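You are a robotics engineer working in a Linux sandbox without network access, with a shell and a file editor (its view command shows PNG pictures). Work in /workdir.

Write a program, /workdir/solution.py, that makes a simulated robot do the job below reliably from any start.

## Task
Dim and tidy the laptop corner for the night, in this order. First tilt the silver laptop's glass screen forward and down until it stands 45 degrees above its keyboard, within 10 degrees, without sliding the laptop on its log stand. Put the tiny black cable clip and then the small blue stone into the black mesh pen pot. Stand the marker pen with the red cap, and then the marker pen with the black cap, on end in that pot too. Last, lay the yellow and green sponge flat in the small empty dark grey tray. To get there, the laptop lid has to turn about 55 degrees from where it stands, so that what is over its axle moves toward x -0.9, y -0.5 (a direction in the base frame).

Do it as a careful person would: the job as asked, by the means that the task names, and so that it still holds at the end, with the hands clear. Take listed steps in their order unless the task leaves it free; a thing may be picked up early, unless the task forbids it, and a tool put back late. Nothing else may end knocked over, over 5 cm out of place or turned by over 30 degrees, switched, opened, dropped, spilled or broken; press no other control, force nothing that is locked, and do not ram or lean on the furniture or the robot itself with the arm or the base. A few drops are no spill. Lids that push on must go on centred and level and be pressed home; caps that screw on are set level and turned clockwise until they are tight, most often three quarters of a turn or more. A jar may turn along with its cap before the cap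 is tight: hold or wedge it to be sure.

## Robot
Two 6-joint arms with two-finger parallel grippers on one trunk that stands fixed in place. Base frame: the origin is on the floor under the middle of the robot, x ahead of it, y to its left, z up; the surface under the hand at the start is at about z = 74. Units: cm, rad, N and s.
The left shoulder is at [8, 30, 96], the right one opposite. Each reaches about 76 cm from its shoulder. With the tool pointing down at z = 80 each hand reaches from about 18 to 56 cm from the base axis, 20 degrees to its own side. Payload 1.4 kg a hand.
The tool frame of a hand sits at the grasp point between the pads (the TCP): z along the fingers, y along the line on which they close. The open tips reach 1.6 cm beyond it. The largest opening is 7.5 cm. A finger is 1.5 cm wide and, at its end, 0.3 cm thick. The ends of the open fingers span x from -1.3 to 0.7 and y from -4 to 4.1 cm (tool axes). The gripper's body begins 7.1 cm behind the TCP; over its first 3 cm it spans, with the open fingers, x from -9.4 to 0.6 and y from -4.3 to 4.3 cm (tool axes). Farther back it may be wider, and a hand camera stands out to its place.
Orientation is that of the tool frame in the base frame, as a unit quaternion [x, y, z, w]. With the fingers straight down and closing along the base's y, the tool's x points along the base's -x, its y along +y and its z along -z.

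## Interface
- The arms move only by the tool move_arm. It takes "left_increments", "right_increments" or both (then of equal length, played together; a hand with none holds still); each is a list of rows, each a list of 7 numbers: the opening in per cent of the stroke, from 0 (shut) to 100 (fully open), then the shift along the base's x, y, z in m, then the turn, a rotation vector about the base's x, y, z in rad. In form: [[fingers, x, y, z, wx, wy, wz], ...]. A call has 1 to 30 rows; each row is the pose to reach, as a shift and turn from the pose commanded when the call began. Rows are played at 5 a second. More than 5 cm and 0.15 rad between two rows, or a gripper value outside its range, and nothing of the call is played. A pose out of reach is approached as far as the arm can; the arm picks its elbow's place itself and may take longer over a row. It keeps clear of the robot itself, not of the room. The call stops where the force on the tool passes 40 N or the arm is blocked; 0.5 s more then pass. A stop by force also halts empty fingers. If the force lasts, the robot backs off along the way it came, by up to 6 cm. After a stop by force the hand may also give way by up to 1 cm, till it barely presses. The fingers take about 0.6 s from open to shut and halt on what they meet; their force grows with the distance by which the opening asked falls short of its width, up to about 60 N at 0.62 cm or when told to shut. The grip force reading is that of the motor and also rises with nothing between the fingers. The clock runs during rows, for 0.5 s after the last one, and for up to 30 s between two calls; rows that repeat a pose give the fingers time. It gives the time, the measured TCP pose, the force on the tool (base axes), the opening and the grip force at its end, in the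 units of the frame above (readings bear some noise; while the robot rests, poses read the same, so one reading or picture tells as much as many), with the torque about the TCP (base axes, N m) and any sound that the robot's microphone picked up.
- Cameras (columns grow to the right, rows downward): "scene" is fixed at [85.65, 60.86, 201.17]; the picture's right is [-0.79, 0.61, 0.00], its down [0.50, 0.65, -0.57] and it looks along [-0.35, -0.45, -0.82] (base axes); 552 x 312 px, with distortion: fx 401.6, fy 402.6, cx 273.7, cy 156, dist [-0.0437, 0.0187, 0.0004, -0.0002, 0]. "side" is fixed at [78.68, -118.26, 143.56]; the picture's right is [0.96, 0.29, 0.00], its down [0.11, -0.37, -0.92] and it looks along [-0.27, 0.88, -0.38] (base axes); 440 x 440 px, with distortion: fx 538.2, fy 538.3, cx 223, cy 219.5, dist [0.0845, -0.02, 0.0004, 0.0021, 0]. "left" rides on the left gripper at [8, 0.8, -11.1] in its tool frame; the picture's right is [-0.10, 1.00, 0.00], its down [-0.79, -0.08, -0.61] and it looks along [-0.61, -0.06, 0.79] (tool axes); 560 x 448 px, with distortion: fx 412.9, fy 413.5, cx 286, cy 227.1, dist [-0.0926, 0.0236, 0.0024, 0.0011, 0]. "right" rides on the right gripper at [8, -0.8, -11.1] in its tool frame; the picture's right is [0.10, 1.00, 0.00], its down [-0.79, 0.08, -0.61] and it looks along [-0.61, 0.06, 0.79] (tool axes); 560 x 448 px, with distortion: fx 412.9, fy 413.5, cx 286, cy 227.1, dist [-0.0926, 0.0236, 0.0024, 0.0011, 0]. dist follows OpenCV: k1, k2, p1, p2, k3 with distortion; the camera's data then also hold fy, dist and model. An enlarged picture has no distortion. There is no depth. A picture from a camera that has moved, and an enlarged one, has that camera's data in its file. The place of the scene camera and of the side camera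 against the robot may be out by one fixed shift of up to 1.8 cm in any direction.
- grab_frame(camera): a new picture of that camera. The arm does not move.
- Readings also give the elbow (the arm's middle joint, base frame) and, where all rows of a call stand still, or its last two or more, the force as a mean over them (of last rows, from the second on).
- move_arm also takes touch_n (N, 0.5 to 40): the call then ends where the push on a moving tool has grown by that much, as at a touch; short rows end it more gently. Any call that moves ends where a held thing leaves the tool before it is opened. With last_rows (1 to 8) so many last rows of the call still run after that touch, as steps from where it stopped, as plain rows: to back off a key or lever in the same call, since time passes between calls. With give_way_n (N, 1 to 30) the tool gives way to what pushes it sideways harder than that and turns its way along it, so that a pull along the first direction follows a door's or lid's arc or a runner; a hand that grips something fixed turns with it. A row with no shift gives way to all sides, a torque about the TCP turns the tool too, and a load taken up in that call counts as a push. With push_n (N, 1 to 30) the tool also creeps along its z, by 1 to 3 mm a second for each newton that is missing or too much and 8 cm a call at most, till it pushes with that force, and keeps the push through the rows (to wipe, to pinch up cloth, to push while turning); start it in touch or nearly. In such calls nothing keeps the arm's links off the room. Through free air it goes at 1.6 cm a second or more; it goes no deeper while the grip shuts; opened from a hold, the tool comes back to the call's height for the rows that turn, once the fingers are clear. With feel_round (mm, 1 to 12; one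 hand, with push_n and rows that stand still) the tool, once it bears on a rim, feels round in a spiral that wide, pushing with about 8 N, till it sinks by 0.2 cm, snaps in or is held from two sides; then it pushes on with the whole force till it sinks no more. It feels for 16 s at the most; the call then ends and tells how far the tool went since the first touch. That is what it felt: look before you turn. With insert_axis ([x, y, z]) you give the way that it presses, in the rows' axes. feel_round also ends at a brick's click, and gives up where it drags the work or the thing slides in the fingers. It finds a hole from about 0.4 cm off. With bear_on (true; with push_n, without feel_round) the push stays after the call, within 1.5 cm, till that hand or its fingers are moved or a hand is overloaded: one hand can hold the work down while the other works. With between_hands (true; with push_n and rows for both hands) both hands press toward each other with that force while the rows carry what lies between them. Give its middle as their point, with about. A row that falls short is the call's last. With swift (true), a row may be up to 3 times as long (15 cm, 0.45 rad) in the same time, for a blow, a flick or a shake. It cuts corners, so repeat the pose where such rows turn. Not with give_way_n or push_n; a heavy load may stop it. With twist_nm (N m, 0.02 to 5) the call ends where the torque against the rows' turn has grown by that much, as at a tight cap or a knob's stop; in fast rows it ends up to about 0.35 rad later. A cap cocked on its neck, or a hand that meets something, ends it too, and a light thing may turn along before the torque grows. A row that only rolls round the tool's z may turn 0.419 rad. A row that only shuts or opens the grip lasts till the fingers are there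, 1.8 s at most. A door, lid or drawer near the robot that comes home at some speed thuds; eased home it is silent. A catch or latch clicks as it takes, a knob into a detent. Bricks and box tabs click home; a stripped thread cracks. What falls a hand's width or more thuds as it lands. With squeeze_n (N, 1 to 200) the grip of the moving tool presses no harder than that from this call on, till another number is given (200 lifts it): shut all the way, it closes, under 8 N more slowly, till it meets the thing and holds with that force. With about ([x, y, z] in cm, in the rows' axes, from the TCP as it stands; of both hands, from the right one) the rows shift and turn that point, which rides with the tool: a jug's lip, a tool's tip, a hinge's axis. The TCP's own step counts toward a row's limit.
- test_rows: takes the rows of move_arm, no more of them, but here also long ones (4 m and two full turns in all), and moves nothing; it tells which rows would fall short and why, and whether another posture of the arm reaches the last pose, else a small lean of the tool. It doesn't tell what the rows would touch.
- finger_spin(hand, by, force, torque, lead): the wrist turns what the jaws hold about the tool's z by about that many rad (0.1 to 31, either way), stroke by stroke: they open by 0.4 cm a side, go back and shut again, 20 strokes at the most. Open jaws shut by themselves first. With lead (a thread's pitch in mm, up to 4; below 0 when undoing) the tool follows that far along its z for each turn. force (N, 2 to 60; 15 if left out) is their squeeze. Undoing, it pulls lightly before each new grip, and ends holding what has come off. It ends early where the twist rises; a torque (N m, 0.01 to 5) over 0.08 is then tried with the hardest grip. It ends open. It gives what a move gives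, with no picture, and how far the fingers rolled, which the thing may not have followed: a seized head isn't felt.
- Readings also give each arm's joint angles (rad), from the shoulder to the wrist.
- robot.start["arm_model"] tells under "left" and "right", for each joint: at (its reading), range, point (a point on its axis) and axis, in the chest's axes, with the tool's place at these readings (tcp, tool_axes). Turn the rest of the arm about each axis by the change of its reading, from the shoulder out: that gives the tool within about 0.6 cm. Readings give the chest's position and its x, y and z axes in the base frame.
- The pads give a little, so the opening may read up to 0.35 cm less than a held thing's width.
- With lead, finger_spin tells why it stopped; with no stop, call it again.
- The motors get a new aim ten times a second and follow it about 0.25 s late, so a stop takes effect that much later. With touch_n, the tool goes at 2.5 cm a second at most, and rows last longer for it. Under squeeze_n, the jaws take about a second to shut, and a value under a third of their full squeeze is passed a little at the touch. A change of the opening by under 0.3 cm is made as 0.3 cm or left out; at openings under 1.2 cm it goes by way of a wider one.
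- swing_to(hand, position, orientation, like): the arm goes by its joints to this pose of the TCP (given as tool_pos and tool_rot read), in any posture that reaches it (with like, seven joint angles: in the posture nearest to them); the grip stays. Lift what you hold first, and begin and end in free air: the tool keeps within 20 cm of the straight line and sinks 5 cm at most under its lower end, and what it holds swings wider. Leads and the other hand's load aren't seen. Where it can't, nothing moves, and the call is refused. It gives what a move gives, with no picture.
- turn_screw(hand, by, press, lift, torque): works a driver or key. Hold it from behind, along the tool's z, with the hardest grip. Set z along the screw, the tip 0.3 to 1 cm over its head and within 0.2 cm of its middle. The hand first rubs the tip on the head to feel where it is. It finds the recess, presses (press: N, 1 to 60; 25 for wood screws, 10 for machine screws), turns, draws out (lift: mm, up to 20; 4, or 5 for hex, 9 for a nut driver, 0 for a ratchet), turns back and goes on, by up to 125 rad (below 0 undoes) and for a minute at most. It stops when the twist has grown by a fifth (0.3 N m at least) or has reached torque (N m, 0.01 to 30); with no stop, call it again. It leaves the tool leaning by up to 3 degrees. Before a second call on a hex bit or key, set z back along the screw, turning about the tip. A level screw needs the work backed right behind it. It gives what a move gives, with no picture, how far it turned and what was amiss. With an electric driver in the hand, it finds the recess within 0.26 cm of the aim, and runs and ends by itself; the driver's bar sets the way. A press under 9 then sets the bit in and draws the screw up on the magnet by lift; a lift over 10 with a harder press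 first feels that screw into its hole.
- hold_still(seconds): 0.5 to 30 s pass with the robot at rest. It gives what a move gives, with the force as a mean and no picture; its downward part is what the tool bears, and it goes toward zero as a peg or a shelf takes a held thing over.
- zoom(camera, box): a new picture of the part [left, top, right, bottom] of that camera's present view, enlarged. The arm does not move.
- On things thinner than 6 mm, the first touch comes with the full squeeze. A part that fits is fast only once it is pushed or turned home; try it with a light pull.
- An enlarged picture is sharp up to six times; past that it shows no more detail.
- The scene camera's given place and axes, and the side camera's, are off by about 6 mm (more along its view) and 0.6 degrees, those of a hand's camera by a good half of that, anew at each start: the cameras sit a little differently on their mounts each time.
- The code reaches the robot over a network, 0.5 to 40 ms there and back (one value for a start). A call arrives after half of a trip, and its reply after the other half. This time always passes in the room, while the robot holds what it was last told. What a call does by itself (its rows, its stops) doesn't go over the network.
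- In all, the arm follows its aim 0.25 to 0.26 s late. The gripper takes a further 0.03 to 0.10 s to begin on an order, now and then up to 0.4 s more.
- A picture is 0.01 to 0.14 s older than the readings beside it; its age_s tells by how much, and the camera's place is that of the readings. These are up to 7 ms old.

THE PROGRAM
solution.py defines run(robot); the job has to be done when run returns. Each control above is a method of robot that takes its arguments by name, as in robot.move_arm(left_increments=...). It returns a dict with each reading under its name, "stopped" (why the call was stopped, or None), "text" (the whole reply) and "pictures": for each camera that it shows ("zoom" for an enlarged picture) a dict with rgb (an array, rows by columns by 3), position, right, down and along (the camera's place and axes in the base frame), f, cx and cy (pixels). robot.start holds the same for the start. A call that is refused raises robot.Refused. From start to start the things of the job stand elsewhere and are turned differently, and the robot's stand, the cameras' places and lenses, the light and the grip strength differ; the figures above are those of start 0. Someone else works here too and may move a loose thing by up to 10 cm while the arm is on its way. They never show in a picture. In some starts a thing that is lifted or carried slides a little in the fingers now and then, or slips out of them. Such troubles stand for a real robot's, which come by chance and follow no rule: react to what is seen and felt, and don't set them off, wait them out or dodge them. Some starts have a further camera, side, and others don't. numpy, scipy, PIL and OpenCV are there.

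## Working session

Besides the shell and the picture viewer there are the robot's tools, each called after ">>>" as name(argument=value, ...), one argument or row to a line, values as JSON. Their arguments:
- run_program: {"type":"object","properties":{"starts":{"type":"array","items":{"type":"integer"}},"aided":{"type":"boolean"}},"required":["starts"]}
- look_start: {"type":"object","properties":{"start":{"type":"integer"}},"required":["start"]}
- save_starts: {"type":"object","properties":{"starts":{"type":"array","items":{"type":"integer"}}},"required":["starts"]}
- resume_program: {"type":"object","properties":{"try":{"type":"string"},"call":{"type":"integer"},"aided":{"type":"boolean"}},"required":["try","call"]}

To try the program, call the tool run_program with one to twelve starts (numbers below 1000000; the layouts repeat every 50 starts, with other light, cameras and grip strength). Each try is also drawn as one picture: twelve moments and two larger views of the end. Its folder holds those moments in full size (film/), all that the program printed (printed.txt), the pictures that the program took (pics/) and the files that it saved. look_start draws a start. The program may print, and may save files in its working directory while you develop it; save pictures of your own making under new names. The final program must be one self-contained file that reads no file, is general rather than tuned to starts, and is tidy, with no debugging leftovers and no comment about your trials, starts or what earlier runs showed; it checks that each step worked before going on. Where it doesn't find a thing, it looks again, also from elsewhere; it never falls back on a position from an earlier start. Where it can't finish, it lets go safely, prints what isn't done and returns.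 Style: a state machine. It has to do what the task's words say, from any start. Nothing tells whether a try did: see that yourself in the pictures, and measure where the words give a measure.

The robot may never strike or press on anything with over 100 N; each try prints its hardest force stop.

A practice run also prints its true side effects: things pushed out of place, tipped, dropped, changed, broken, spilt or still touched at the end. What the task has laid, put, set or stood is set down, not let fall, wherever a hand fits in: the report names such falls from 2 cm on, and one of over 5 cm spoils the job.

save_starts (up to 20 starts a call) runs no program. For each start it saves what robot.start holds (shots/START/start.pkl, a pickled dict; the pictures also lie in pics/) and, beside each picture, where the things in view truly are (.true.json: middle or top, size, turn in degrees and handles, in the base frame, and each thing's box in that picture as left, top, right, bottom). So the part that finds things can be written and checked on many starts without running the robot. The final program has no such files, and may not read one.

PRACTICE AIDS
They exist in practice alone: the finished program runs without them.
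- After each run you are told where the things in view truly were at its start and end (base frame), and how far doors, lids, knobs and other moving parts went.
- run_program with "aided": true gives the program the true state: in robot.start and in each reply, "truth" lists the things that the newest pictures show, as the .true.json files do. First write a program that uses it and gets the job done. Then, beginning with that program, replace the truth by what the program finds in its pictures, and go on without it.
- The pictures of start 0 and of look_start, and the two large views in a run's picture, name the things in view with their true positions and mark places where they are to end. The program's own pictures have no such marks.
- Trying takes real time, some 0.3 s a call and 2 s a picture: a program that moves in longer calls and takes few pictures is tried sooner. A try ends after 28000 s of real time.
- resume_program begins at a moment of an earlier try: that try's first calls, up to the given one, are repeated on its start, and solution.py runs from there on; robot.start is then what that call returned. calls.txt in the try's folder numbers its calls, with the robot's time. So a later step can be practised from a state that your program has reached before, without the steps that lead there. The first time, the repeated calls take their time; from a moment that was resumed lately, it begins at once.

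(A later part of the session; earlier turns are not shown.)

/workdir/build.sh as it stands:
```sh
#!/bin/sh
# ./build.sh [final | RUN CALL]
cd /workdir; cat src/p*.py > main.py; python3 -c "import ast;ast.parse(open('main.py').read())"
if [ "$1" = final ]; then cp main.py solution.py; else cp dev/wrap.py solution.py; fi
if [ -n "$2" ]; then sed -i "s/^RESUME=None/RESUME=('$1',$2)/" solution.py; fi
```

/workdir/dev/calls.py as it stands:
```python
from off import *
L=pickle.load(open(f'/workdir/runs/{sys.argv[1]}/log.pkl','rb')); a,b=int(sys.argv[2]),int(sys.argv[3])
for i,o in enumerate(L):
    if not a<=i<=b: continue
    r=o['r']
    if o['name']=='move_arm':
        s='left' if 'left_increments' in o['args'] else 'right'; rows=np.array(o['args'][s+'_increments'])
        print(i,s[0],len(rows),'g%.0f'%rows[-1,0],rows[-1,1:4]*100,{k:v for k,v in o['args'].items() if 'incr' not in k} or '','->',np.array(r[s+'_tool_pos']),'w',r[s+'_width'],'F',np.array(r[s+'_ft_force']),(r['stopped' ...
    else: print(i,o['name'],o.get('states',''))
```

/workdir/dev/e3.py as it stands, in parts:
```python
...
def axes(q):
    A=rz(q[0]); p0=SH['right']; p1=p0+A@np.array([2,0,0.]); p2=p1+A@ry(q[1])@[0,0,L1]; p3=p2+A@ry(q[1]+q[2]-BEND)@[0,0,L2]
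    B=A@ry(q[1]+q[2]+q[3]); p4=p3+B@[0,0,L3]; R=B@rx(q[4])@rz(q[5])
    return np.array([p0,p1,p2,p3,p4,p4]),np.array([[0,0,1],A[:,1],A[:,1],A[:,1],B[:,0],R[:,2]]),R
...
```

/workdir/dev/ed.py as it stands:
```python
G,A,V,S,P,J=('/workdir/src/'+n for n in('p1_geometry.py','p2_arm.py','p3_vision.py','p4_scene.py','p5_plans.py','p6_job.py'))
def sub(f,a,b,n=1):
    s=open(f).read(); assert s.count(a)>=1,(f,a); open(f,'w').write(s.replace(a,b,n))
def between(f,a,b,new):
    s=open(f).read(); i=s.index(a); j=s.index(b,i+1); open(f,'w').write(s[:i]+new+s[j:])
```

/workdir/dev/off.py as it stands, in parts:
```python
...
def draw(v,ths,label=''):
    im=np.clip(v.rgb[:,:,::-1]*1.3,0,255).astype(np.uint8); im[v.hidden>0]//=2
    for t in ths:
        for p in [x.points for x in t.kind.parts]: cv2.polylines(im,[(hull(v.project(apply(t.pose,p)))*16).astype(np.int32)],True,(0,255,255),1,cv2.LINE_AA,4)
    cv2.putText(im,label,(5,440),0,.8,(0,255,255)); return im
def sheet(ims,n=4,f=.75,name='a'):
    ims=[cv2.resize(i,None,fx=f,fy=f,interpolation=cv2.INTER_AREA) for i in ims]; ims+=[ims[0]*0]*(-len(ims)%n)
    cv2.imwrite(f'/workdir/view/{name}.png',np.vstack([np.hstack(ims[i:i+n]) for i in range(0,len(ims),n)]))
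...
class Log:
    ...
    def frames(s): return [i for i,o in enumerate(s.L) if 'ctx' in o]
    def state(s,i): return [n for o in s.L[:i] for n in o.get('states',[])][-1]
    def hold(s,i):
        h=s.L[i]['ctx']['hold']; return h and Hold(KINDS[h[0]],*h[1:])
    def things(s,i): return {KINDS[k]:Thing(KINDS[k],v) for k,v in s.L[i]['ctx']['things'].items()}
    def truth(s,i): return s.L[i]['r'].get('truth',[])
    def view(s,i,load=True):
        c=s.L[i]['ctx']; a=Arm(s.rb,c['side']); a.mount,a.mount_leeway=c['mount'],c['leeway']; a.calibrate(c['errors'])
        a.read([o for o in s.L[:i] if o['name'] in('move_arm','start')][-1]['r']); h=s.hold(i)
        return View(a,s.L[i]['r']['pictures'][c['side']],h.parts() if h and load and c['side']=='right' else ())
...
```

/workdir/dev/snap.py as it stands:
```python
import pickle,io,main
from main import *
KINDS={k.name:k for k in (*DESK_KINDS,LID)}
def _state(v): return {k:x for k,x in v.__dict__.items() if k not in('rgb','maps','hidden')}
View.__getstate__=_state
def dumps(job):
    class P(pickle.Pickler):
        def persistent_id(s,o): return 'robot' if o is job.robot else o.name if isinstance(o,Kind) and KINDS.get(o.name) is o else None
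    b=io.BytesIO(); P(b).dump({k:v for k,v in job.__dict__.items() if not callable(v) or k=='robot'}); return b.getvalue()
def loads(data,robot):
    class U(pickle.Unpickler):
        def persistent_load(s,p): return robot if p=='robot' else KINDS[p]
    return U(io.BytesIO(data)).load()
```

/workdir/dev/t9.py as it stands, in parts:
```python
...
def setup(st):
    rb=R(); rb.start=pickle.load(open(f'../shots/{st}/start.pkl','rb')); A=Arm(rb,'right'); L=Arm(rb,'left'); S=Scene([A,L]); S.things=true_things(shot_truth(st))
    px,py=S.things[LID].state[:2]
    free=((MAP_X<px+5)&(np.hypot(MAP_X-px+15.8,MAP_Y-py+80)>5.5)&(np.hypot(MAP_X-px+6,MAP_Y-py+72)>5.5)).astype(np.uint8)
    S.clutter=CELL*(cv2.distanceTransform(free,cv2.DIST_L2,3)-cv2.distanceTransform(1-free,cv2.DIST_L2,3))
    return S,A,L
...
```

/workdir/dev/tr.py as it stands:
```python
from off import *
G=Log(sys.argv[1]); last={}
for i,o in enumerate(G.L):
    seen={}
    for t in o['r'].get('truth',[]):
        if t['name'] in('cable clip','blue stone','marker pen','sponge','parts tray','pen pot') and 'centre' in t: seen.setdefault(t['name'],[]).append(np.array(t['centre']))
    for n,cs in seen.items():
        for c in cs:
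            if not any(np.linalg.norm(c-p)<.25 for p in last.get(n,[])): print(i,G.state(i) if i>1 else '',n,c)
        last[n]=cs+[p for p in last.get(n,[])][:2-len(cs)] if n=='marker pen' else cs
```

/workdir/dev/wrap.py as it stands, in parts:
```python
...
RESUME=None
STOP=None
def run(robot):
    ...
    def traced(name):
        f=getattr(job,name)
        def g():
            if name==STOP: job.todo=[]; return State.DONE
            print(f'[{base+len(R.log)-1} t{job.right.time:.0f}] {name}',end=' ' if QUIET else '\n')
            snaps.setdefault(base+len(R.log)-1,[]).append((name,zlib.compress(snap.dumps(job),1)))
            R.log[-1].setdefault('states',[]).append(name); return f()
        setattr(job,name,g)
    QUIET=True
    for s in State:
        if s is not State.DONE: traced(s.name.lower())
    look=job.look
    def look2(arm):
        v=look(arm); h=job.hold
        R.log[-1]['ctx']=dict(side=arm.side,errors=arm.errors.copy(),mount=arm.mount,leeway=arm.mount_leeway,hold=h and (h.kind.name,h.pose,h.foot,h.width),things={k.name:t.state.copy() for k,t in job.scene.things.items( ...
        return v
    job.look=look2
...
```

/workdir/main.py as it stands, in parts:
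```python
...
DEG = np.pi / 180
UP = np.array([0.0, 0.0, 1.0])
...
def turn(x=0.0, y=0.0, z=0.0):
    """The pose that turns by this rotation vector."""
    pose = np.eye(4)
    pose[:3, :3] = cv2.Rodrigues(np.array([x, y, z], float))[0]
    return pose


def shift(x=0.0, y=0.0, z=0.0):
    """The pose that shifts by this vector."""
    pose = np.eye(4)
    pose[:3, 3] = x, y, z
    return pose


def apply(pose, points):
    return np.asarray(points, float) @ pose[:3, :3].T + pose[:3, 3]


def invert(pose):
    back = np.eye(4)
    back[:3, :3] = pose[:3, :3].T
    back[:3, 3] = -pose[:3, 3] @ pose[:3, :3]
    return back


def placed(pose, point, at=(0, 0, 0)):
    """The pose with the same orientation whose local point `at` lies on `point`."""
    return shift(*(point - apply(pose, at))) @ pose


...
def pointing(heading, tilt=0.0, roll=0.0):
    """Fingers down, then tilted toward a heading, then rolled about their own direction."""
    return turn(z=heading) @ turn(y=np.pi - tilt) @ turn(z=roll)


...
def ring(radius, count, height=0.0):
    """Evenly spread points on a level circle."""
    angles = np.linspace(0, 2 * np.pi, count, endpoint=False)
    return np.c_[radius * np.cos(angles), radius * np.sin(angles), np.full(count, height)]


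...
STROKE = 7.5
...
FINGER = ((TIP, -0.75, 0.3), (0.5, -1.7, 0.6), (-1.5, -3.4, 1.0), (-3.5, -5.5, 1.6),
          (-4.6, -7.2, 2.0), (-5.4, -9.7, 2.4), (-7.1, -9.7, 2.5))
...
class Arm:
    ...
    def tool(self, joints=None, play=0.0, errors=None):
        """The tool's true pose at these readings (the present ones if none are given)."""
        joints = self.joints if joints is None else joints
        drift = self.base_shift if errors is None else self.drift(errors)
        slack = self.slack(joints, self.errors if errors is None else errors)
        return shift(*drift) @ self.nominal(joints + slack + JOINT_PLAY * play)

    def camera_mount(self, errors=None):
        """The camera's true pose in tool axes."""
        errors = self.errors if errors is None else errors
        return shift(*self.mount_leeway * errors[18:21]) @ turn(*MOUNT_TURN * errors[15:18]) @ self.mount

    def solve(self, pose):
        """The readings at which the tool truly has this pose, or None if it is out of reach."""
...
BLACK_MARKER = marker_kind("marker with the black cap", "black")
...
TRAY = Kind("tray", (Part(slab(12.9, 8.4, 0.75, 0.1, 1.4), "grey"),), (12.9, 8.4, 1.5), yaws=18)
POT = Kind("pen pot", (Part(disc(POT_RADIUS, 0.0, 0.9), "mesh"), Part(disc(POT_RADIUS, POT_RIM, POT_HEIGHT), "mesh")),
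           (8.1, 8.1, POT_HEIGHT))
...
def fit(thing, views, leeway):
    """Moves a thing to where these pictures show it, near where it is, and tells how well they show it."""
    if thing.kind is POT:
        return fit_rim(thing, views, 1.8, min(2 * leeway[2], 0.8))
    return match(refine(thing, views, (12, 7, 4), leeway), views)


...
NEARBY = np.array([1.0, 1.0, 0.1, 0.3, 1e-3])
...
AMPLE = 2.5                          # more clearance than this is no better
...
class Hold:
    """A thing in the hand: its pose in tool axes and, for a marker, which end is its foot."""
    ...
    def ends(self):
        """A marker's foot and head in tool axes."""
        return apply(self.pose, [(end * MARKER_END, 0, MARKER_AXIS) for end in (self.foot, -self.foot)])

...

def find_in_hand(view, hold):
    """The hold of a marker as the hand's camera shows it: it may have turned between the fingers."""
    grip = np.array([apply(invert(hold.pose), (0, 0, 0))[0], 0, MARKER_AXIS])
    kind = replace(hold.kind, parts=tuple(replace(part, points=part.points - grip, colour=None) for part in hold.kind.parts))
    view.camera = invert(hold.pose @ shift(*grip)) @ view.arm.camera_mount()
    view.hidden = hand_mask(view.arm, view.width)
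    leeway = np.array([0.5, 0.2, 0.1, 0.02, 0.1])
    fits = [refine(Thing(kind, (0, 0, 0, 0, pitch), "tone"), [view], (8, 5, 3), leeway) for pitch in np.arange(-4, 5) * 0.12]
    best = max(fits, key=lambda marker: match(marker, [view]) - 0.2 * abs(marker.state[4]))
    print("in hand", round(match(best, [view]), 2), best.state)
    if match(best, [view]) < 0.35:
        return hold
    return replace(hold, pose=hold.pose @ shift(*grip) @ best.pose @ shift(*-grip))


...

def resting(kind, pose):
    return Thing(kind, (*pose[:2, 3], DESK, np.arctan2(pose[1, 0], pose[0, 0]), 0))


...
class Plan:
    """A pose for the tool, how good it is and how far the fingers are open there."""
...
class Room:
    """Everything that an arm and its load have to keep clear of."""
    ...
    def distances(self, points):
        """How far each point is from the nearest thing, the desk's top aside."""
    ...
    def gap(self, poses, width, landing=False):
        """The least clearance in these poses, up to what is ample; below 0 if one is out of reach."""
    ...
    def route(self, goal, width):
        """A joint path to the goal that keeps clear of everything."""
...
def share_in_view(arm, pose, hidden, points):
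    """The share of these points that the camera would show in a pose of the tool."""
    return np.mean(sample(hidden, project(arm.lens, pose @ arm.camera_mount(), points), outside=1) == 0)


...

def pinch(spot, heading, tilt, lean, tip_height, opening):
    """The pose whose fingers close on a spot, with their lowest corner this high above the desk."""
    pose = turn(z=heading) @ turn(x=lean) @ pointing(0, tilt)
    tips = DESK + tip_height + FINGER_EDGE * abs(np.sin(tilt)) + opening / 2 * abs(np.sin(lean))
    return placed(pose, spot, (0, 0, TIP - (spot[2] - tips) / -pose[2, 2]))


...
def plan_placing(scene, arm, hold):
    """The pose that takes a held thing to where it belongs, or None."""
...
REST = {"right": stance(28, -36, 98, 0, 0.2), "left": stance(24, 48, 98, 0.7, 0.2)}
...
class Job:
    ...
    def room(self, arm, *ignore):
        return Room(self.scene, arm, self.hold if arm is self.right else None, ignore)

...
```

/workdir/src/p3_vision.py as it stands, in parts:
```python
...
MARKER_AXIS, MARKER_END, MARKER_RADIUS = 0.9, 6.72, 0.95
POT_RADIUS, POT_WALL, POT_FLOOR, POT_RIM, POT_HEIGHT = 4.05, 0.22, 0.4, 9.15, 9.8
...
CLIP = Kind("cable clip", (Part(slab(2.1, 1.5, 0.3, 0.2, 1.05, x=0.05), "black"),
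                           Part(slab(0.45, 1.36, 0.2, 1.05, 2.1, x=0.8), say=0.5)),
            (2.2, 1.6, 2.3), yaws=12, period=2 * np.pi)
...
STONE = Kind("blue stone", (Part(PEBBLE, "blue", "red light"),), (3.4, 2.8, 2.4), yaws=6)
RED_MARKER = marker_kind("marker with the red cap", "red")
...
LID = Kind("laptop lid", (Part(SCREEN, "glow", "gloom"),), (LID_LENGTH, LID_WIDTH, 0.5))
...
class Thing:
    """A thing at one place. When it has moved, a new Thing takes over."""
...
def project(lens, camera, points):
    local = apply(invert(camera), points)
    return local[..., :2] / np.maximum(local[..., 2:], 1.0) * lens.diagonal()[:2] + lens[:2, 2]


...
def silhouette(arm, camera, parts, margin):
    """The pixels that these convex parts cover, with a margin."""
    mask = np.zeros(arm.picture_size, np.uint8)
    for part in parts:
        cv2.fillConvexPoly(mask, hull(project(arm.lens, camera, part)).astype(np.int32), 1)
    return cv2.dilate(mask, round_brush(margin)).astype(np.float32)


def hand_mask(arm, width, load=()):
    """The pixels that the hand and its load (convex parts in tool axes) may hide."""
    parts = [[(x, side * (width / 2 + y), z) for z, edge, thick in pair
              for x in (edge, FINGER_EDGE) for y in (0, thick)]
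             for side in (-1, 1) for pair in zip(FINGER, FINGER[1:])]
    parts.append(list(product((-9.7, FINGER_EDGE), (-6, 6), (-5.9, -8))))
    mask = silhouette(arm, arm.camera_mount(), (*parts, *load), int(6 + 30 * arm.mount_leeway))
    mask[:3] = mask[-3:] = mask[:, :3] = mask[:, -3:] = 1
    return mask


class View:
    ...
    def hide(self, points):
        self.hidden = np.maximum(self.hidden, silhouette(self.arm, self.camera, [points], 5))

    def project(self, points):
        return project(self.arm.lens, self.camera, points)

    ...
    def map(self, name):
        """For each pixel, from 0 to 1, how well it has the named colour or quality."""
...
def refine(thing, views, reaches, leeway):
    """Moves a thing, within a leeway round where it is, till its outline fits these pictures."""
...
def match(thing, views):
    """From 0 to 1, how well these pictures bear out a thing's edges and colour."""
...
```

```bash
cd /workdir/dev; python3 - <<'E'
from off import *
G=Log('017_start12'); ims=[]
for i in (105,109,120,294,303,305):
    v=G.view(i); T=G.things(i); ims.append(draw(v,[t for k,t in T.items() if k in (POT,TRAY)],str(i)))
    print(i,T[POT].state[:3],[ (t['name'],t['centre']) for t in G.truth(i) if t['name'] in('pen pot','marker pen','sponge') and 'centre' in t], apply(v.arm.tool(),G.hold(i).ends()[0]) if G.hold(i) and G.hold(i).foot else '')
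sheet(ims,3,.9)
E
```

```text
105 [62.76 -6.68 73.74] [('pen pot', [62.2, -6.9, 78.9]), ('marker pen', [56.3, -20.8, 86.7]), ('marker pen', [59.0, -15.7, 74.9]), ('sponge', [36.7, -23.3, 75.6])] [ 51.01 -22.72  83.96]
109 [62.7  -6.05 73.64] [('pen pot', [62.2, -6.9, 78.9]), ('marker pen', [63.5, -3.1, 92.2]), ('marker pen', [59.0, -15.7, 74.9]), ('sponge', [36.7, -23.3, 75.6])] [64.25 -4.55 85.75]
120 [62.23 -7.16 73.89] [('pen pot', [61.8, -7.2, 78.9]), ('marker pen', [64.6, -7.8, 92.5]), ('marker pen', [59.0, -15.7, 74.9]), ('sponge', [36.7, -23.3, 75.6])] [63.95 -6.57 85.72]
294 [64.5  -3.57 73.98] [('pen pot', [64.3, -3.5, 78.9]), ('marker pen', [65.3, -3.2, 80.6]), ('marker pen', [62.6, -3.3, 81.1]), ('sponge', [46.1, -22.5, 90.3])] 
303 [64.5  -3.57 73.98] [('pen pot', [64.3, -3.5, 78.9]), ('marker pen', [65.3, -3.2, 80.6]), ('marker pen', [62.6, -3.3, 81.1]), ('sponge', [54.3, -27.4, 86.2])] 
305 [64.5  -3.57 73.98] [('pen pot', [64.3, -3.5, 78.9]), ('marker pen', [65.3, -3.2, 80.6]), ('marker pen', [62.6, -3.3, 81.1]), ('sponge', [55.5, -34.5, 84.5])] 
```

View /workdir/view/a.png

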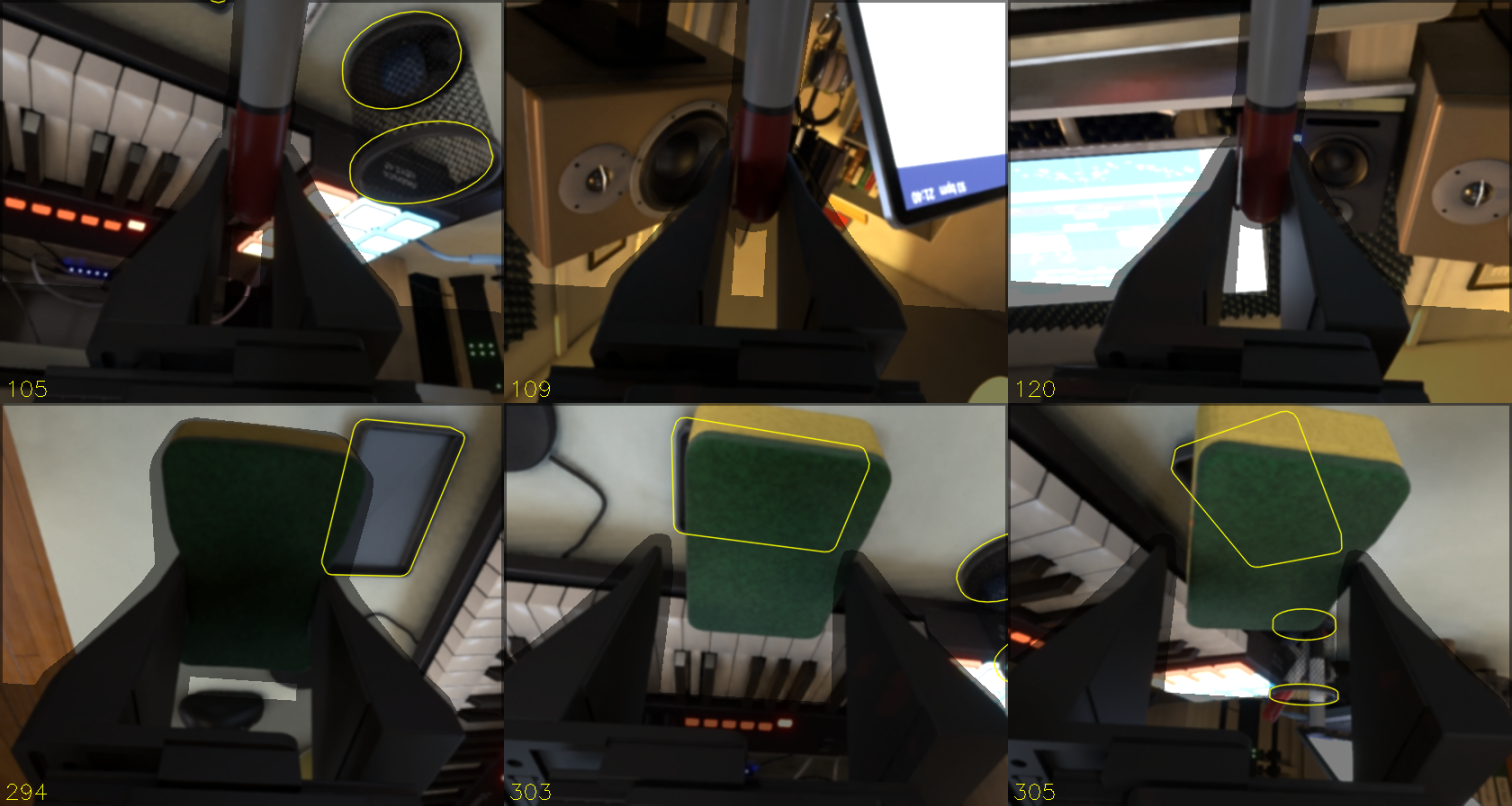

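```bash
cd /workdir/dev
grep -ho "lying {.*" ../runs/017_start{4,12,57}/printed.txt; cat > t31.py <<'E'
# pot-floor views with true clip/stone marked
from off import *
ims=[]
for d in sys.argv[1:]:
  G=Log(d); F=[i for i in G.frames() if G.state(i)=='check_pot'][:4]
  for i in F:
    v=G.view(i); pot=G.things(i)[POT]; fit(pot,[v],NEARBY); T={t['name']:np.array(t['centre']) for t in G.truth(i) if 'centre' in t}
    u=v.project(pot.state[:3]+[0,0,4]); h=7*413/np.linalg.norm(pot.state[:3]+[0,0,4]-v.camera[:3,3]); k=150/h
    M=np.array([[k,0,150-k*u[0]],[0,k,150-k*u[1]]]); im=cv2.warpAffine(np.clip(255*(v.rgb[:,:,::-1]/255)**.55*1.2,0,255).astype(np.uint8),M,(300,300),flags=cv2.INTER_CUBIC)
    o=[]
    for n,c in(('cable clip',(0,255,255)),('blue stone',(0,0,255))):
        if n in T and 'pen pot' in T:
            rel=T[n]-T['pen pot']+[0,0,4.9]
            if np.hypot(*rel[:2])<4: o.append(rel); p=v.project(pot.state[:3]+rel)@M[:,:2].T+M[:,2]; cv2.circle(im,tuple(p.round().astype(int).tolist()),3,c,-1)
    e=v.camera[:3,3]-pot.state[:3]; print(d,i,o,'elev',round(np.degrees(np.arctan2(e[2],np.hypot(*e[:2])))))
    ims.append(im)
sheet(ims,4,1)
E
python3 t31.py 017_start4 017_start12 017_start57
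```

```text
lying {'cable clip': array([-1., -1.])}
lying {'blue stone': array([0.6, 0.6]), 'cable clip': array([-1.6, -1.2])}
lying {'cable clip': array([ 0.2, -1.2])}
lying {'blue stone': array([-1. , -1.4]), 'cable clip': array([-1.6,  0.8])}
lying {'cable clip': array([-2. ,  1.2])}
lying {'blue stone': array([ 0.2, -1.8]), 'cable clip': array([-1.6,  1.4])}
017_start4 55 [array([-0.3, -1.5,  1.5])] elev 57
017_start4 57 [array([-0.3, -1.5,  1.5])] elev 47
017_start4 79 [array([-1. , -1.8,  1.5]), array([1.5, 0.9, 1.8])] elev 57
017_start4 81 [array([-1. , -1.8,  1.5]), array([1.5, 0.9, 1.8])] elev 47
017_start12 61 [array([-0.6, -1.2,  1.5])] elev 47
017_start12 63 [array([-0.6, -1.2,  1.5])] elev 48
017_start12 84 [array([-2.3,  0.3,  1.5]), array([-0.4, -0.9,  1.6])] elev 46
017_start12 86 [array([-2.3,  0.3,  1.5]), array([-0.4, -0.9,  1.6])] elev 49
017_start57 58 [array([-1.1,  1.1,  1.2])] elev 48
017_start57 60 [array([-1.1,  1.1,  1.2])] elev 57
017_start57 82 [array([-0.5,  1.7,  1.2]), array([ 0.9, -1.5,  1.8])] elev 59
017_start57 84 [array([-0.5,  1.7,  1.2]), array([ 0.9, -1.5,  1.8])] elev 45
```

View /workdir/view/a.png

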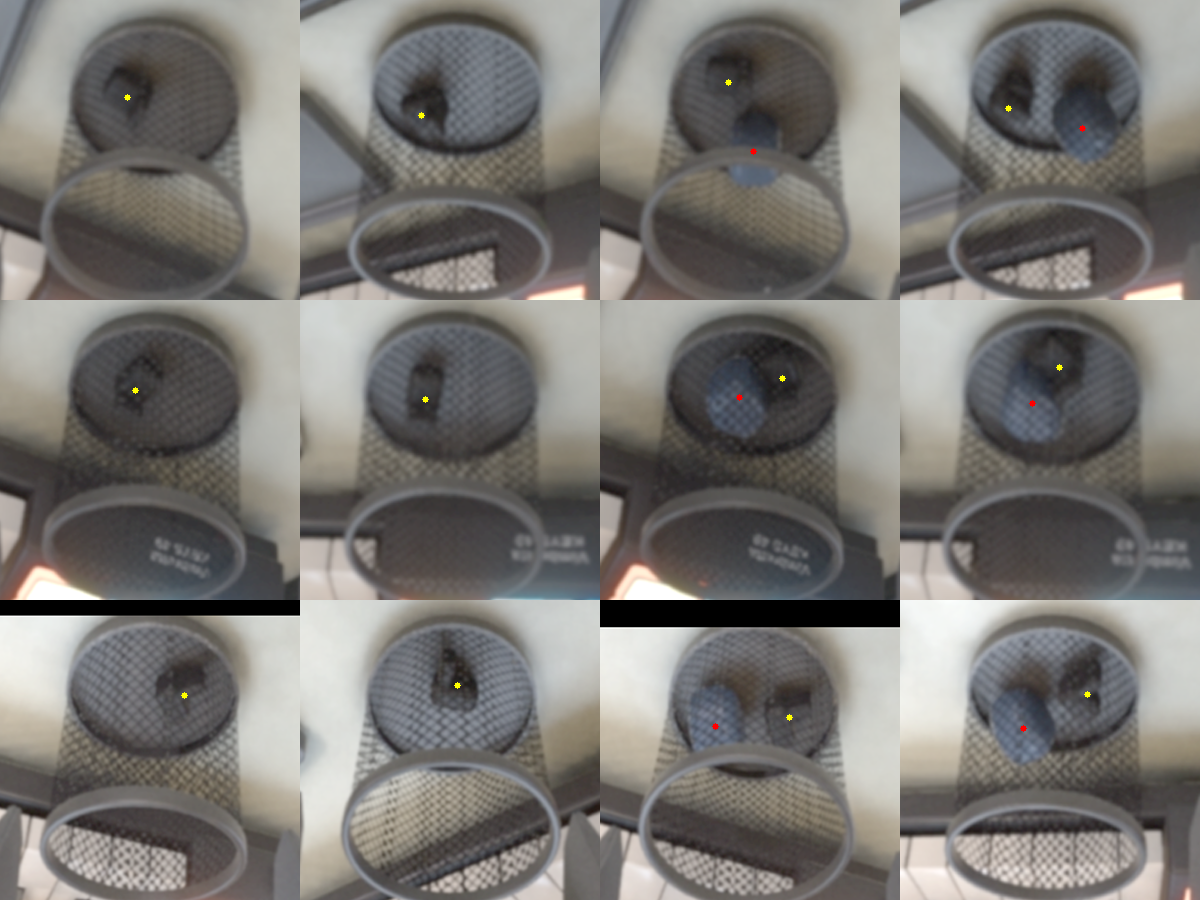

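```bash
cd /workdir/dev; python3 tr.py 017_start57 | grep -v "aim\|put_in" | sed -n 6,40p | cut -c1-60; python3 calls.py 017_start57 86 98 | cut -c1-130; python3 - <<'E'
from off import *
G=Log('017_start57'); ims=[]
V=[G.view(i) for i in (154,)]; print([(i,G.state(i)) for i in G.frames() if 150<i<158])
t=G.things(156)[BLACK_MARKER]; print(t.state)
for i in (153,154,156):
    if 'ctx' in G.L[i]: v=G.view(i); ims.append(draw(v,[t],f'{i} {match(t,[v]):.2f}'))
for i in (206,208,231): v=G.view(i); ims.append(draw(v,[G.things(i)[TRAY]],str(i)))
sheet(ims,3,.7)
E
```

```text
0  sponge [ 35.6 -12.8  75.6]
1  parts tray [ 51.  -30.4  74.8]
45 grasp cable clip [ 36.7 -21.7  80.5]
70 grasp blue stone [31.7 -5.5 80.4]
89 grasp marker pen [ 36.1 -37.   75. ]
90 grasp marker pen [ 36.4 -37.3  74.9]
114 grasp marker pen [ 36.1 -37.1  80.4]
117 stand marker pen [ 55.7 -16.   92.8]
119 stand marker pen [ 55.2 -16.   91.5]
120 stand marker pen [ 55.1 -16.   90.9]
121 stand marker pen [ 55.7 -15.7  87. ]
122 stand marker pen [ 56.8 -14.9  84.1]
123 stand cable clip [ 55.7 -14.6  75.2]
123 stand marker pen [ 57.  -14.9  81.1]
125 stand marker pen [ 55.6 -15.7  80.6]
137 grasp marker pen [43.1 -8.3 79.8]
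141 stand marker pen [ 58.8 -15.9  94.1]
143 stand marker pen [ 58.  -16.4  92.8]
146 stand marker pen [ 58.  -16.5  91.3]
147 stand marker pen [ 55.9 -15.9  80.5]
147 stand marker pen [ 58.5 -16.3  87.8]
148 stand cable clip [ 56.3 -14.5  75.2]
148 stand pen pot [ 57.1 -16.   78.9]
148 stand blue stone [ 58.  -17.5  75.8]
148 stand marker pen [ 56.3 -15.8  80.5]
148 stand marker pen [ 58.8 -15.8  84.7]
149 stand pen pot [ 57.4 -16.   78.9]
149 stand marker pen [ 59.  -15.8  81.5]
151 stand marker pen [ 58.1 -16.5  81. ]
152 stand marker pen [ 57.6 -17.1  80.7]
195 grasp sponge [ 35.2 -13.1  81.1]
198 lay sponge [ 51.5 -30.5  82.9]
199 lay sponge [ 50.9 -30.5  80.4]
200 lay sponge [ 51.1 -30.5  79.2]
201 lay sponge [ 50.9 -30.6  77.6]
86 grab_frame 
87 r 7 g61 [-1.36 -2.25 -8.13]  -> [ 28.   -35.19  82.68] w 4.59 F [0.3 1.3 2.4]  
88 grab_frame ['grasp']
89 r 5 g61 [-0.05  0.08 -2.32] {'touch_n': 18.0} -> [ 27.98 -35.18  81.08] w 4.59 F [ 2.7 -1.7  0.6]  
90 r 4 g61 [ 0.03 -0.07  0.51]  -> [ 27.75 -34.9   81.24] w 4.59 F [-0.4 -0.3 -2.8]  
91 r 5 g61 [ 0.21 -0.16 -2.72] {'touch_n': 18.0} -> [ 28.33 -35.4   79.01] w 4.59 F [ 0.4 -0.1  2.3]  
92 r 4 g61 [ 0.27 -0.23  0.34]  -> [ 28.13 -35.28  79.04] w 4.59 F [ 0.6 -0.6 -2.5]  
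93 r 7 g61 [-0.22  0.23 -2.77] {'touch_n': 18.0} -> [ 28.19 -35.34  76.53] w 4.59 F [0.2 0.9 1.5]  
94 r 4 g61 [-0.2   0.23 -0.23] {'touch_n': 18.0} -> [ 28.03 -35.15  76.25] w 4.59 F [-0.5 -0.8  1.9]  
95 r 4 g0 [0. 0. 0.] {'squeeze_n': 25} -> [ 28.03 -35.09  76.25] w 0.0 F [ 0.1 -0.6  1.7]  
96 r 4 g61 [0. 0. 0.]  -> [ 28.01 -35.11  76.25] w 4.59 F [-0.4  1.2  2. ]  ['recover']
97 r 9 g61 [-0.01  0.01  6.1 ] {'touch_n': 18.0} -> [ 27.78 -34.83  82.11] w 4.59 F [ 1.   0.1 -2.2]  
98 r 4 g61 [ 0.2  -0.21  0.19] {'touch_n': 18.0} -> [ 27.9  -34.95  82.27] w 4.59 F [ 0.   0.1 -1.4]  ['approach']
[(154, 'check_pot'), (156, 'approach')]
[ 55.78 -38.35  73.92   4.79   0.  ]
```

View /workdir/view/a.png

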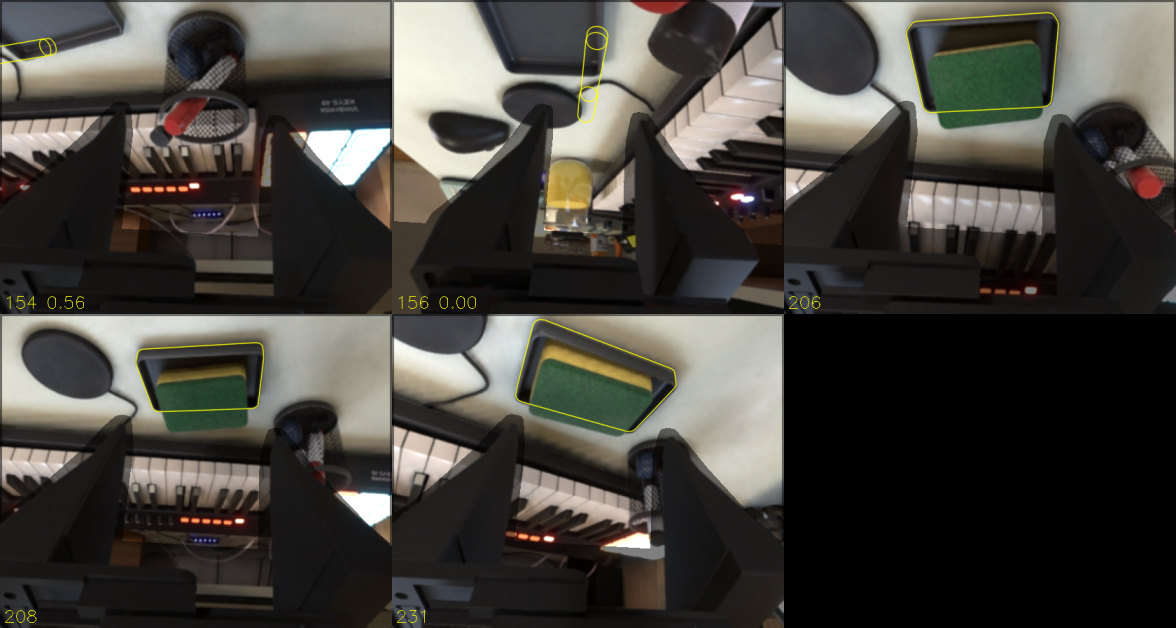

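```bash
cd /workdir/dev; python3 - <<'E'
from off import *
for d,ids in(('017_start57',list(range(194,207))+list(range(222,230))),('017_start12',range(291,303))):
  G=Log(d)
  for i in ids:
    r=G.L[i]['r']; t=[t for t in G.truth(i) if t['name']=='sponge']
    if t and G.L[i]['name']=='move_arm': print(i,r['right_tool_pos'],r['right_width'],r['right_finger_force'],t[0]['centre'],t[0].get('tilt'),t[0].get('foot_top_z'))
print(t)
E
```

```text
194 [35.03, -12.18, 77.16] 5.41 3.7 [35.6, -12.8, 75.6] None None
195 [34.67, -12.41, 82.88] 5.07 4.3 [35.2, -13.1, 81.1] None None
196 [44.56, -13.49, 89.16] 5.07 3.7 [45.1, -14.2, 87.5] None None
198 [51.19, -31.15, 84.45] 5.07 3.7 [51.5, -30.5, 82.9] None None
199 [50.65, -30.99, 81.9] 5.07 4.2 [50.9, -30.5, 80.4] None None
200 [50.82, -31.0, 80.75] 5.07 3.8 [51.1, -30.5, 79.2] None None
201 [50.62, -31.04, 79.16] 5.07 4.4 [50.9, -30.6, 77.6] None None
202 [50.95, -31.11, 77.81] 5.07 4.2 [51.2, -30.6, 76.3] None None
203 [51.0, -31.05, 77.82] 7.45 0.1 [51.3, -30.6, 76.0] None None
204 [50.29, -31.01, 82.32] 7.45 0.1 [52.0, -30.1, 76.6] None None
205 [48.39, -30.63, 90.41] 7.45 0.1 [52.0, -30.1, 76.6] None None
222 [50.68, -30.97, 81.88] 4.9 3.9 [51.1, -30.9, 80.3] None None
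223 [50.85, -30.85, 80.66] 4.9 4.0 [51.3, -30.9, 79.1] None None
224 [50.65, -30.89, 79.09] 4.9 4.6 [51.1, -30.9, 77.5] None None
225 [50.88, -30.92, 77.79] 4.93 3.9 [51.3, -31.0, 76.4] None None
226 [50.83, -30.97, 77.76] 7.51 0.1 [50.9, -31.0, 76.0] None None
227 [50.38, -31.0, 82.44] 7.51 0.0 [50.9, -31.0, 76.0] None None
228 [48.62, -30.85, 90.23] 7.51 0.0 [50.9, -31.0, 76.0] None None
291 [37.02, -23.46, 77.18] 4.98 4.5 [36.7, -23.3, 75.6] None None
292 [36.45, -23.43, 82.59] 4.97 4.2 [36.1, -23.3, 80.8] None None
293 [46.32, -22.87, 92.19] 4.97 3.7 [46.1, -22.5, 90.3] None None
295 [59.88, -26.76, 84.23] 4.97 3.2 [59.7, -26.3, 82.2] None None
296 [59.72, -26.67, 82.71] 4.97 3.3 [59.5, -26.2, 80.7] None None
297 [59.8, -26.77, 81.29] 4.97 3.8 [59.5, -26.3, 79.3] None None
298 [59.69, -26.75, 79.65] 4.97 3.5 [59.5, -26.3, 77.7] None None
299 [59.76, -26.87, 78.2] 4.97 3.9 [59.5, -26.4, 76.2] None None
300 [59.64, -26.87, 77.85] 7.47 0.1 [59.6, -26.4, 76.0] None None
301 [59.23, -26.87, 82.32] 7.47 0.1 [59.3, -26.5, 79.7] None None
302 [54.47, -27.69, 89.19] 7.47 0.0 [54.3, -27.4, 86.2] None None
[{'name': 'sponge', 'centre': [54.3, -27.4, 86.2], 'corners': [[58.9, -30.4, 84.9], [58.8, -24.4, 85.0], [49.8, -24.5, 87.5], [49.9, -30.5, 84.9]], 'top_z': 87.8}]
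```

```bash
cd /workdir; cp -r src /tmp/src_017; cat > /tmp/e.py <<'E'
from ed import *
between(V,'def hand_mask(arm, width, load=()):','    mask[:3] = mask','''def hand_parts(width):
    """The fingers and the gripper's body as convex parts in tool axes."""
    fingers = [[(x, side * (width / 2 + y), z) for z, edge, thick in pair
                for x in (edge, FINGER_EDGE) for y in (0, thick)]
               for side in (-1, 1) for pair in zip(FINGER, FINGER[1:])]
    return [*fingers, list(product((-9.7, FINGER_EDGE), (-6, 6), (-5.9, -8)))]


def hand_mask(arm, width, load=()):
    """The pixels that the hand and its load (convex parts in tool axes) may hide."""
    mask = silhouette(arm, arm.camera_mount(), (*hand_parts(width), *load), int(6 + 30 * arm.mount_leeway))
''')
sub(P,'def pinch(spot','''def watchpoints(room, tool, hold):
    """Poses from which a hand's camera sees, from the side, the other hand hold a marker over the pot."""
    arm, pot = room.arm, room.pot
    points = np.r_[pot.state[:3] + ring(5, 8, POT_HEIGHT), pot.state[:3] + ring(4, 4), np.linspace(*apply(tool, hold.ends()), 6)]
    hidden, mount = hand_mask(arm, STROKE), arm.camera_mount()
    middle, plans = pot.state[:3] + (POT_HEIGHT + 2) * UP, []
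    for heading, tilt, distance, row in product(np.arange(-1.6, -0.1, 0.2), (0.2, 0.35, 0.5, 0.65), (27, 32, 38, 45), (150, 190)):
        ray = np.linalg.solve(arm.lens, (286, row, 1))
        pose = placed(pointing(heading, tilt), middle, apply(mount, distance * ray / np.linalg.norm(ray)))
        shown = share_in_view(arm, pose, hidden, points)
        if shown < 0.85 or room.gap([pose, shift(z=3) @ pose, shift(y=-2) @ pose], STROKE) < AMPLE:
            continue
        eye = apply(pose, mount[:3, 3])
        blocked = np.mean((room.distances(np.linspace(points[:-1], eye, 16)[4:].reshape(-1, 3)) < 1).reshape(12, -1).any(axis=0))
        sight = (middle - eye) / distance
        sideways = abs(sight @ tool[:3, 1]) / np.linalg.norm(sight[:2])
        plans.append(Plan(10 * (shown - blocked) + 5 * sideways - 0.07 * distance - 4 * abs(sight[2] + 0.6), pose))
    return [plan.pose for plan in sorted(plans, key=lambda plan: -plan.score)]


def pinch(spot''')
E
PYTHONPATH=dev python3 /tmp/e.py; ./build.sh; cd dev; cat t9.py | head -40
```

```text
from off import *
from multiprocessing import Pool
def setup(st):
    rb=R(); rb.start=pickle.load(open(f'../shots/{st}/start.pkl','rb')); A=Arm(rb,'right'); L=Arm(rb,'left'); S=Scene([A,L]); S.things=true_things(shot_truth(st))
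    px,py=S.things[LID].state[:2]
    free=((MAP_X<px+5)&(np.hypot(MAP_X-px+15.8,MAP_Y-py+80)>5.5)&(np.hypot(MAP_X-px+6,MAP_Y-py+72)>5.5)).astype(np.uint8)
    S.clutter=CELL*(cv2.distanceTransform(free,cv2.DIST_L2,3)-cv2.distanceTransform(1-free,cv2.DIST_L2,3))
    return S,A,L
def desc(p): return 'none' if p is None else f'{p.score:.1f}/t{np.arccos(-p.pose[2,2]):.2f}'
def one(st):
    S,A,L=setup(st); out=f'{st:2d} '; rng=np.random.default_rng(st)
    if len(S.things)<8: return out+'missing truth'
    S.things[LID].state[4]=45*DEG; L.joints=L.solve(REST['left'])
    for K in (CLIP,STONE,RED_MARKER,BLACK_MARKER,SPONGE):
        t0=time.time(); g,direct=plan_grasp(S,A,S.things[K]); S.things.pop(K); out+=' | '
        if g is None: out+='NOGRASP'; continue
        g.hold.width={CLIP:1.6,STONE:2.7}.get(K,1.9)
        if not direct:
            out+='RE '; rests=[resting(K,p.pose@g.hold.pose) for p in plan_setting_down(Room(S,A,g.hold),g.hold)]
            g=next((x[0] for x in (plan_grasp(S,A,r) for r in rests) if x[1]),None)
            if g is None: out+='NOPLACE'; continue
        p=plan_placing(S,A,g.hold); out+=(desc(g)+' '+desc(p) if K in (*MARKERS,SPONGE) or p is None else 'ok')
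        if K is STONE: a=rng.uniform(0,6.3); S.lying={STONE:1.7*toward(a)[:2],CLIP:2.2*toward(a+rng.uniform(1.8,4.5))[:2]}
        if K in MARKERS and p:
            f=apply(p.pose,g.hold.ends()[0])-S.things[POT].state[:3]; o=f*[1,1,0]/np.linalg.norm(f[:2]); f=2.85*o+.8*UP
            out+=f' r{floor_room(S,f[None])[0]:.1f}'; S.standing[K]=np.linspace(f,f+13.4*(np.cos(.54)*UP-np.sin(.54)*o),18)
        if time.time()-t0>2: out+=f' {time.time()-t0:.0f}s'
    return out
if __name__=='__main__':
    with Pool(2) as p:
        for o in p.imap(one,[int(a) for a in sys.argv[1:]] or range(40)): print(o,flush=True)
```

```bash
cd /workdir; cat > /tmp/e.py <<'E'
from ed import *
between(P,'def find_in_hand','def resting','''def find_held(view, tool, hold):
    """The hold of a marker as the other hand's camera shows it, or None. It may have turned between the fingers."""
    grip = np.array([apply(invert(hold.pose), (0, 0, 0))[0], 0, MARKER_AXIS])
    kind = replace(hold.kind, parts=tuple(replace(part, points=part.points - grip, colour=None) for part in hold.kind.parts))
    camera, view.camera = view.camera, invert(tool @ hold.pose @ shift(*grip)) @ view.camera
    leeway = np.array([0.7, 0.5, 0.7, 0.04, 0.1])
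    fits = [refine(Thing(kind, (0, 0, 0, 0, pitch), "tone"), [view], (12, 7, 4), leeway) for pitch in np.arange(-7, 8) * 0.09]
    quality, best = max(((match(marker, [view]) - 0.1 * abs(marker.state[4]), marker) for marker in fits), key=lambda fit: fit[0])
    view.camera = camera
    print("held", round(quality, 2), best.state)
    return replace(hold, pose=hold.pose @ shift(*grip) @ best.pose @ shift(*-grip)) if quality > 0.4 else None


''')
E
PYTHONPATH=dev python3 /tmp/e.py; sed -i 's/    QUIET=True/    QUIET=True\n    if EXP: exec(open("\/workdir\/dev\/"+EXP).read(),dict(globals(),job=job))/; s/^STOP=None/STOP=None\nEXP=None/' dev/wrap.py; ./build.sh; cd dev; python3 - <<'E'
from off import *
G=Log('017_start4'); print([t for t in G.truth(134) if t['name']=='marker pen'])
E
cat > t32.py <<'E'
from t9 import *
def one(st):
    S,A,L=setup(st); out=f'{st:2d} '
    S.things[LID].state[4]=45*DEG; L.joints=L.solve(REST['left']); L.width=0
    hold=Hold(RED_MARKER,turn(y=-.42)@shift(4.8,0,.8)@turn(z=np.pi)@turn(x=np.pi),-1,1.9)
    S.lying={STONE:np.array([1.,1]),CLIP:np.array([-1.,-1])}
    p=plan_placing(S,A,hold)
    if p is None: return out+'noplace'
    A.joints=A.solve(p.way[0]); A.width=1.9; t0=time.time(); W=watchpoints(Room(S,L),p.way[0],hold)
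    if not W: return out+'none'
    e=apply(W[0],L.mount[:3,3])-S.things[POT].state[:3]-11.8*UP; d=np.linalg.norm(e)
    try: n=len(Room(S,L).route(L.solve(W[0]),7.5))
    except Setback: n='X'
    return out+f'n{len(W)} d{d:.0f} el{np.degrees(np.arcsin(e[2]/d)):.0f} side{abs(e@p.pose[:3,1])/np.hypot(*e[:2]):.2f} r{n}'
if __name__=='__main__':
    with Pool(2) as p: print(' | '.join(p.map(one,range(40))))
E
python3 t32.py
```

```text
[{'name': 'marker pen', 'centre': [55.9, -8.8, 80.6], 'size': [13.5, 2.0, 1.8], 'yaw': 146.0, 'tilt': 75, 'foot_top_z': [74.1, 87.1]}, {'name': 'marker pen', 'centre': [52.0, -9.8, 92.2], 'size': [13.5, 2.0, 1.8], 'yaw': -93.0, 'tilt': 88, 'foot_top_z': [85.4, 99.1]}]
 0 n21 d45 el34 side0.98 r3 |  1 n29 d38 el34 side0.97 r3 |  2 n24 d38 el37 side0.81 r3 |  3 n31 d38 el34 side0.89 r3 |  4 n34 d38 el34 side0.95 r3 |  5 n27 d38 el34 side0.85 r3 |  6 n30 d38 el34 side0.98 r3 |  7 n32 d38 el34 side0.96 r3 |  8 n15 d45 el34 side0.83 r3 |  9 n27 d38 el34 side0.85 r3 | 10 n30 d38 el34 side0.88 r3 | 11 n15 d45 el34 side0.83 r3 | 12 n25 d38 el34 side0.94 r3 | 13 n32 d45 el34 side0.93 r3 | 14 n32 d45 el34 side0.98 r3 | 15 n19 d45 el34 side0.89 r3 | 16 n32 d38 el34 side0.94 r3 | 17 n28 d38 el34 side0.87 r3 | 18 n26 d38 el34 side0.85 r3 | 19 n28 d38 el34 side0.87 r3 | 20 n26 d38 el34 side0.84 r3 | 21 n33 d38 el34 side0.96 r3 | 22 n22 d38 el34 side0.91 r3 | 23 n35 d38 el34 side1.04 r3 | 24 n27 d38 el34 side0.85 r3 | 25 n30 d38 el34 side0.88 r3 | 26 n33 d38 el34 side0.99 r3 | 27 n32 d38 el34 side1.01 r3 | 28 n30 d38 el26 side0.97 r3 | 29 n35 d38 el34 side0.93 r3 | 30 n28 d45 el34 side0.98 r3 | 31 n25 d38 el37 side0.82 r3 | 32 n31 d38 el34 side0.93 r3 | 33 n35 d38 el34 side0.92 r3 | 34 n27 d38 el34 side0.85 r3 | 35 n31 d45 el34 side1.05 r3 | 36 n22 d45 el34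 side0.98 r3 | 37 n30 d38 el34 side0.88 r3 | 38 n25 d38 el34 side0.94 r3 | 39 n19 d38 el26 side0.92 r3
```

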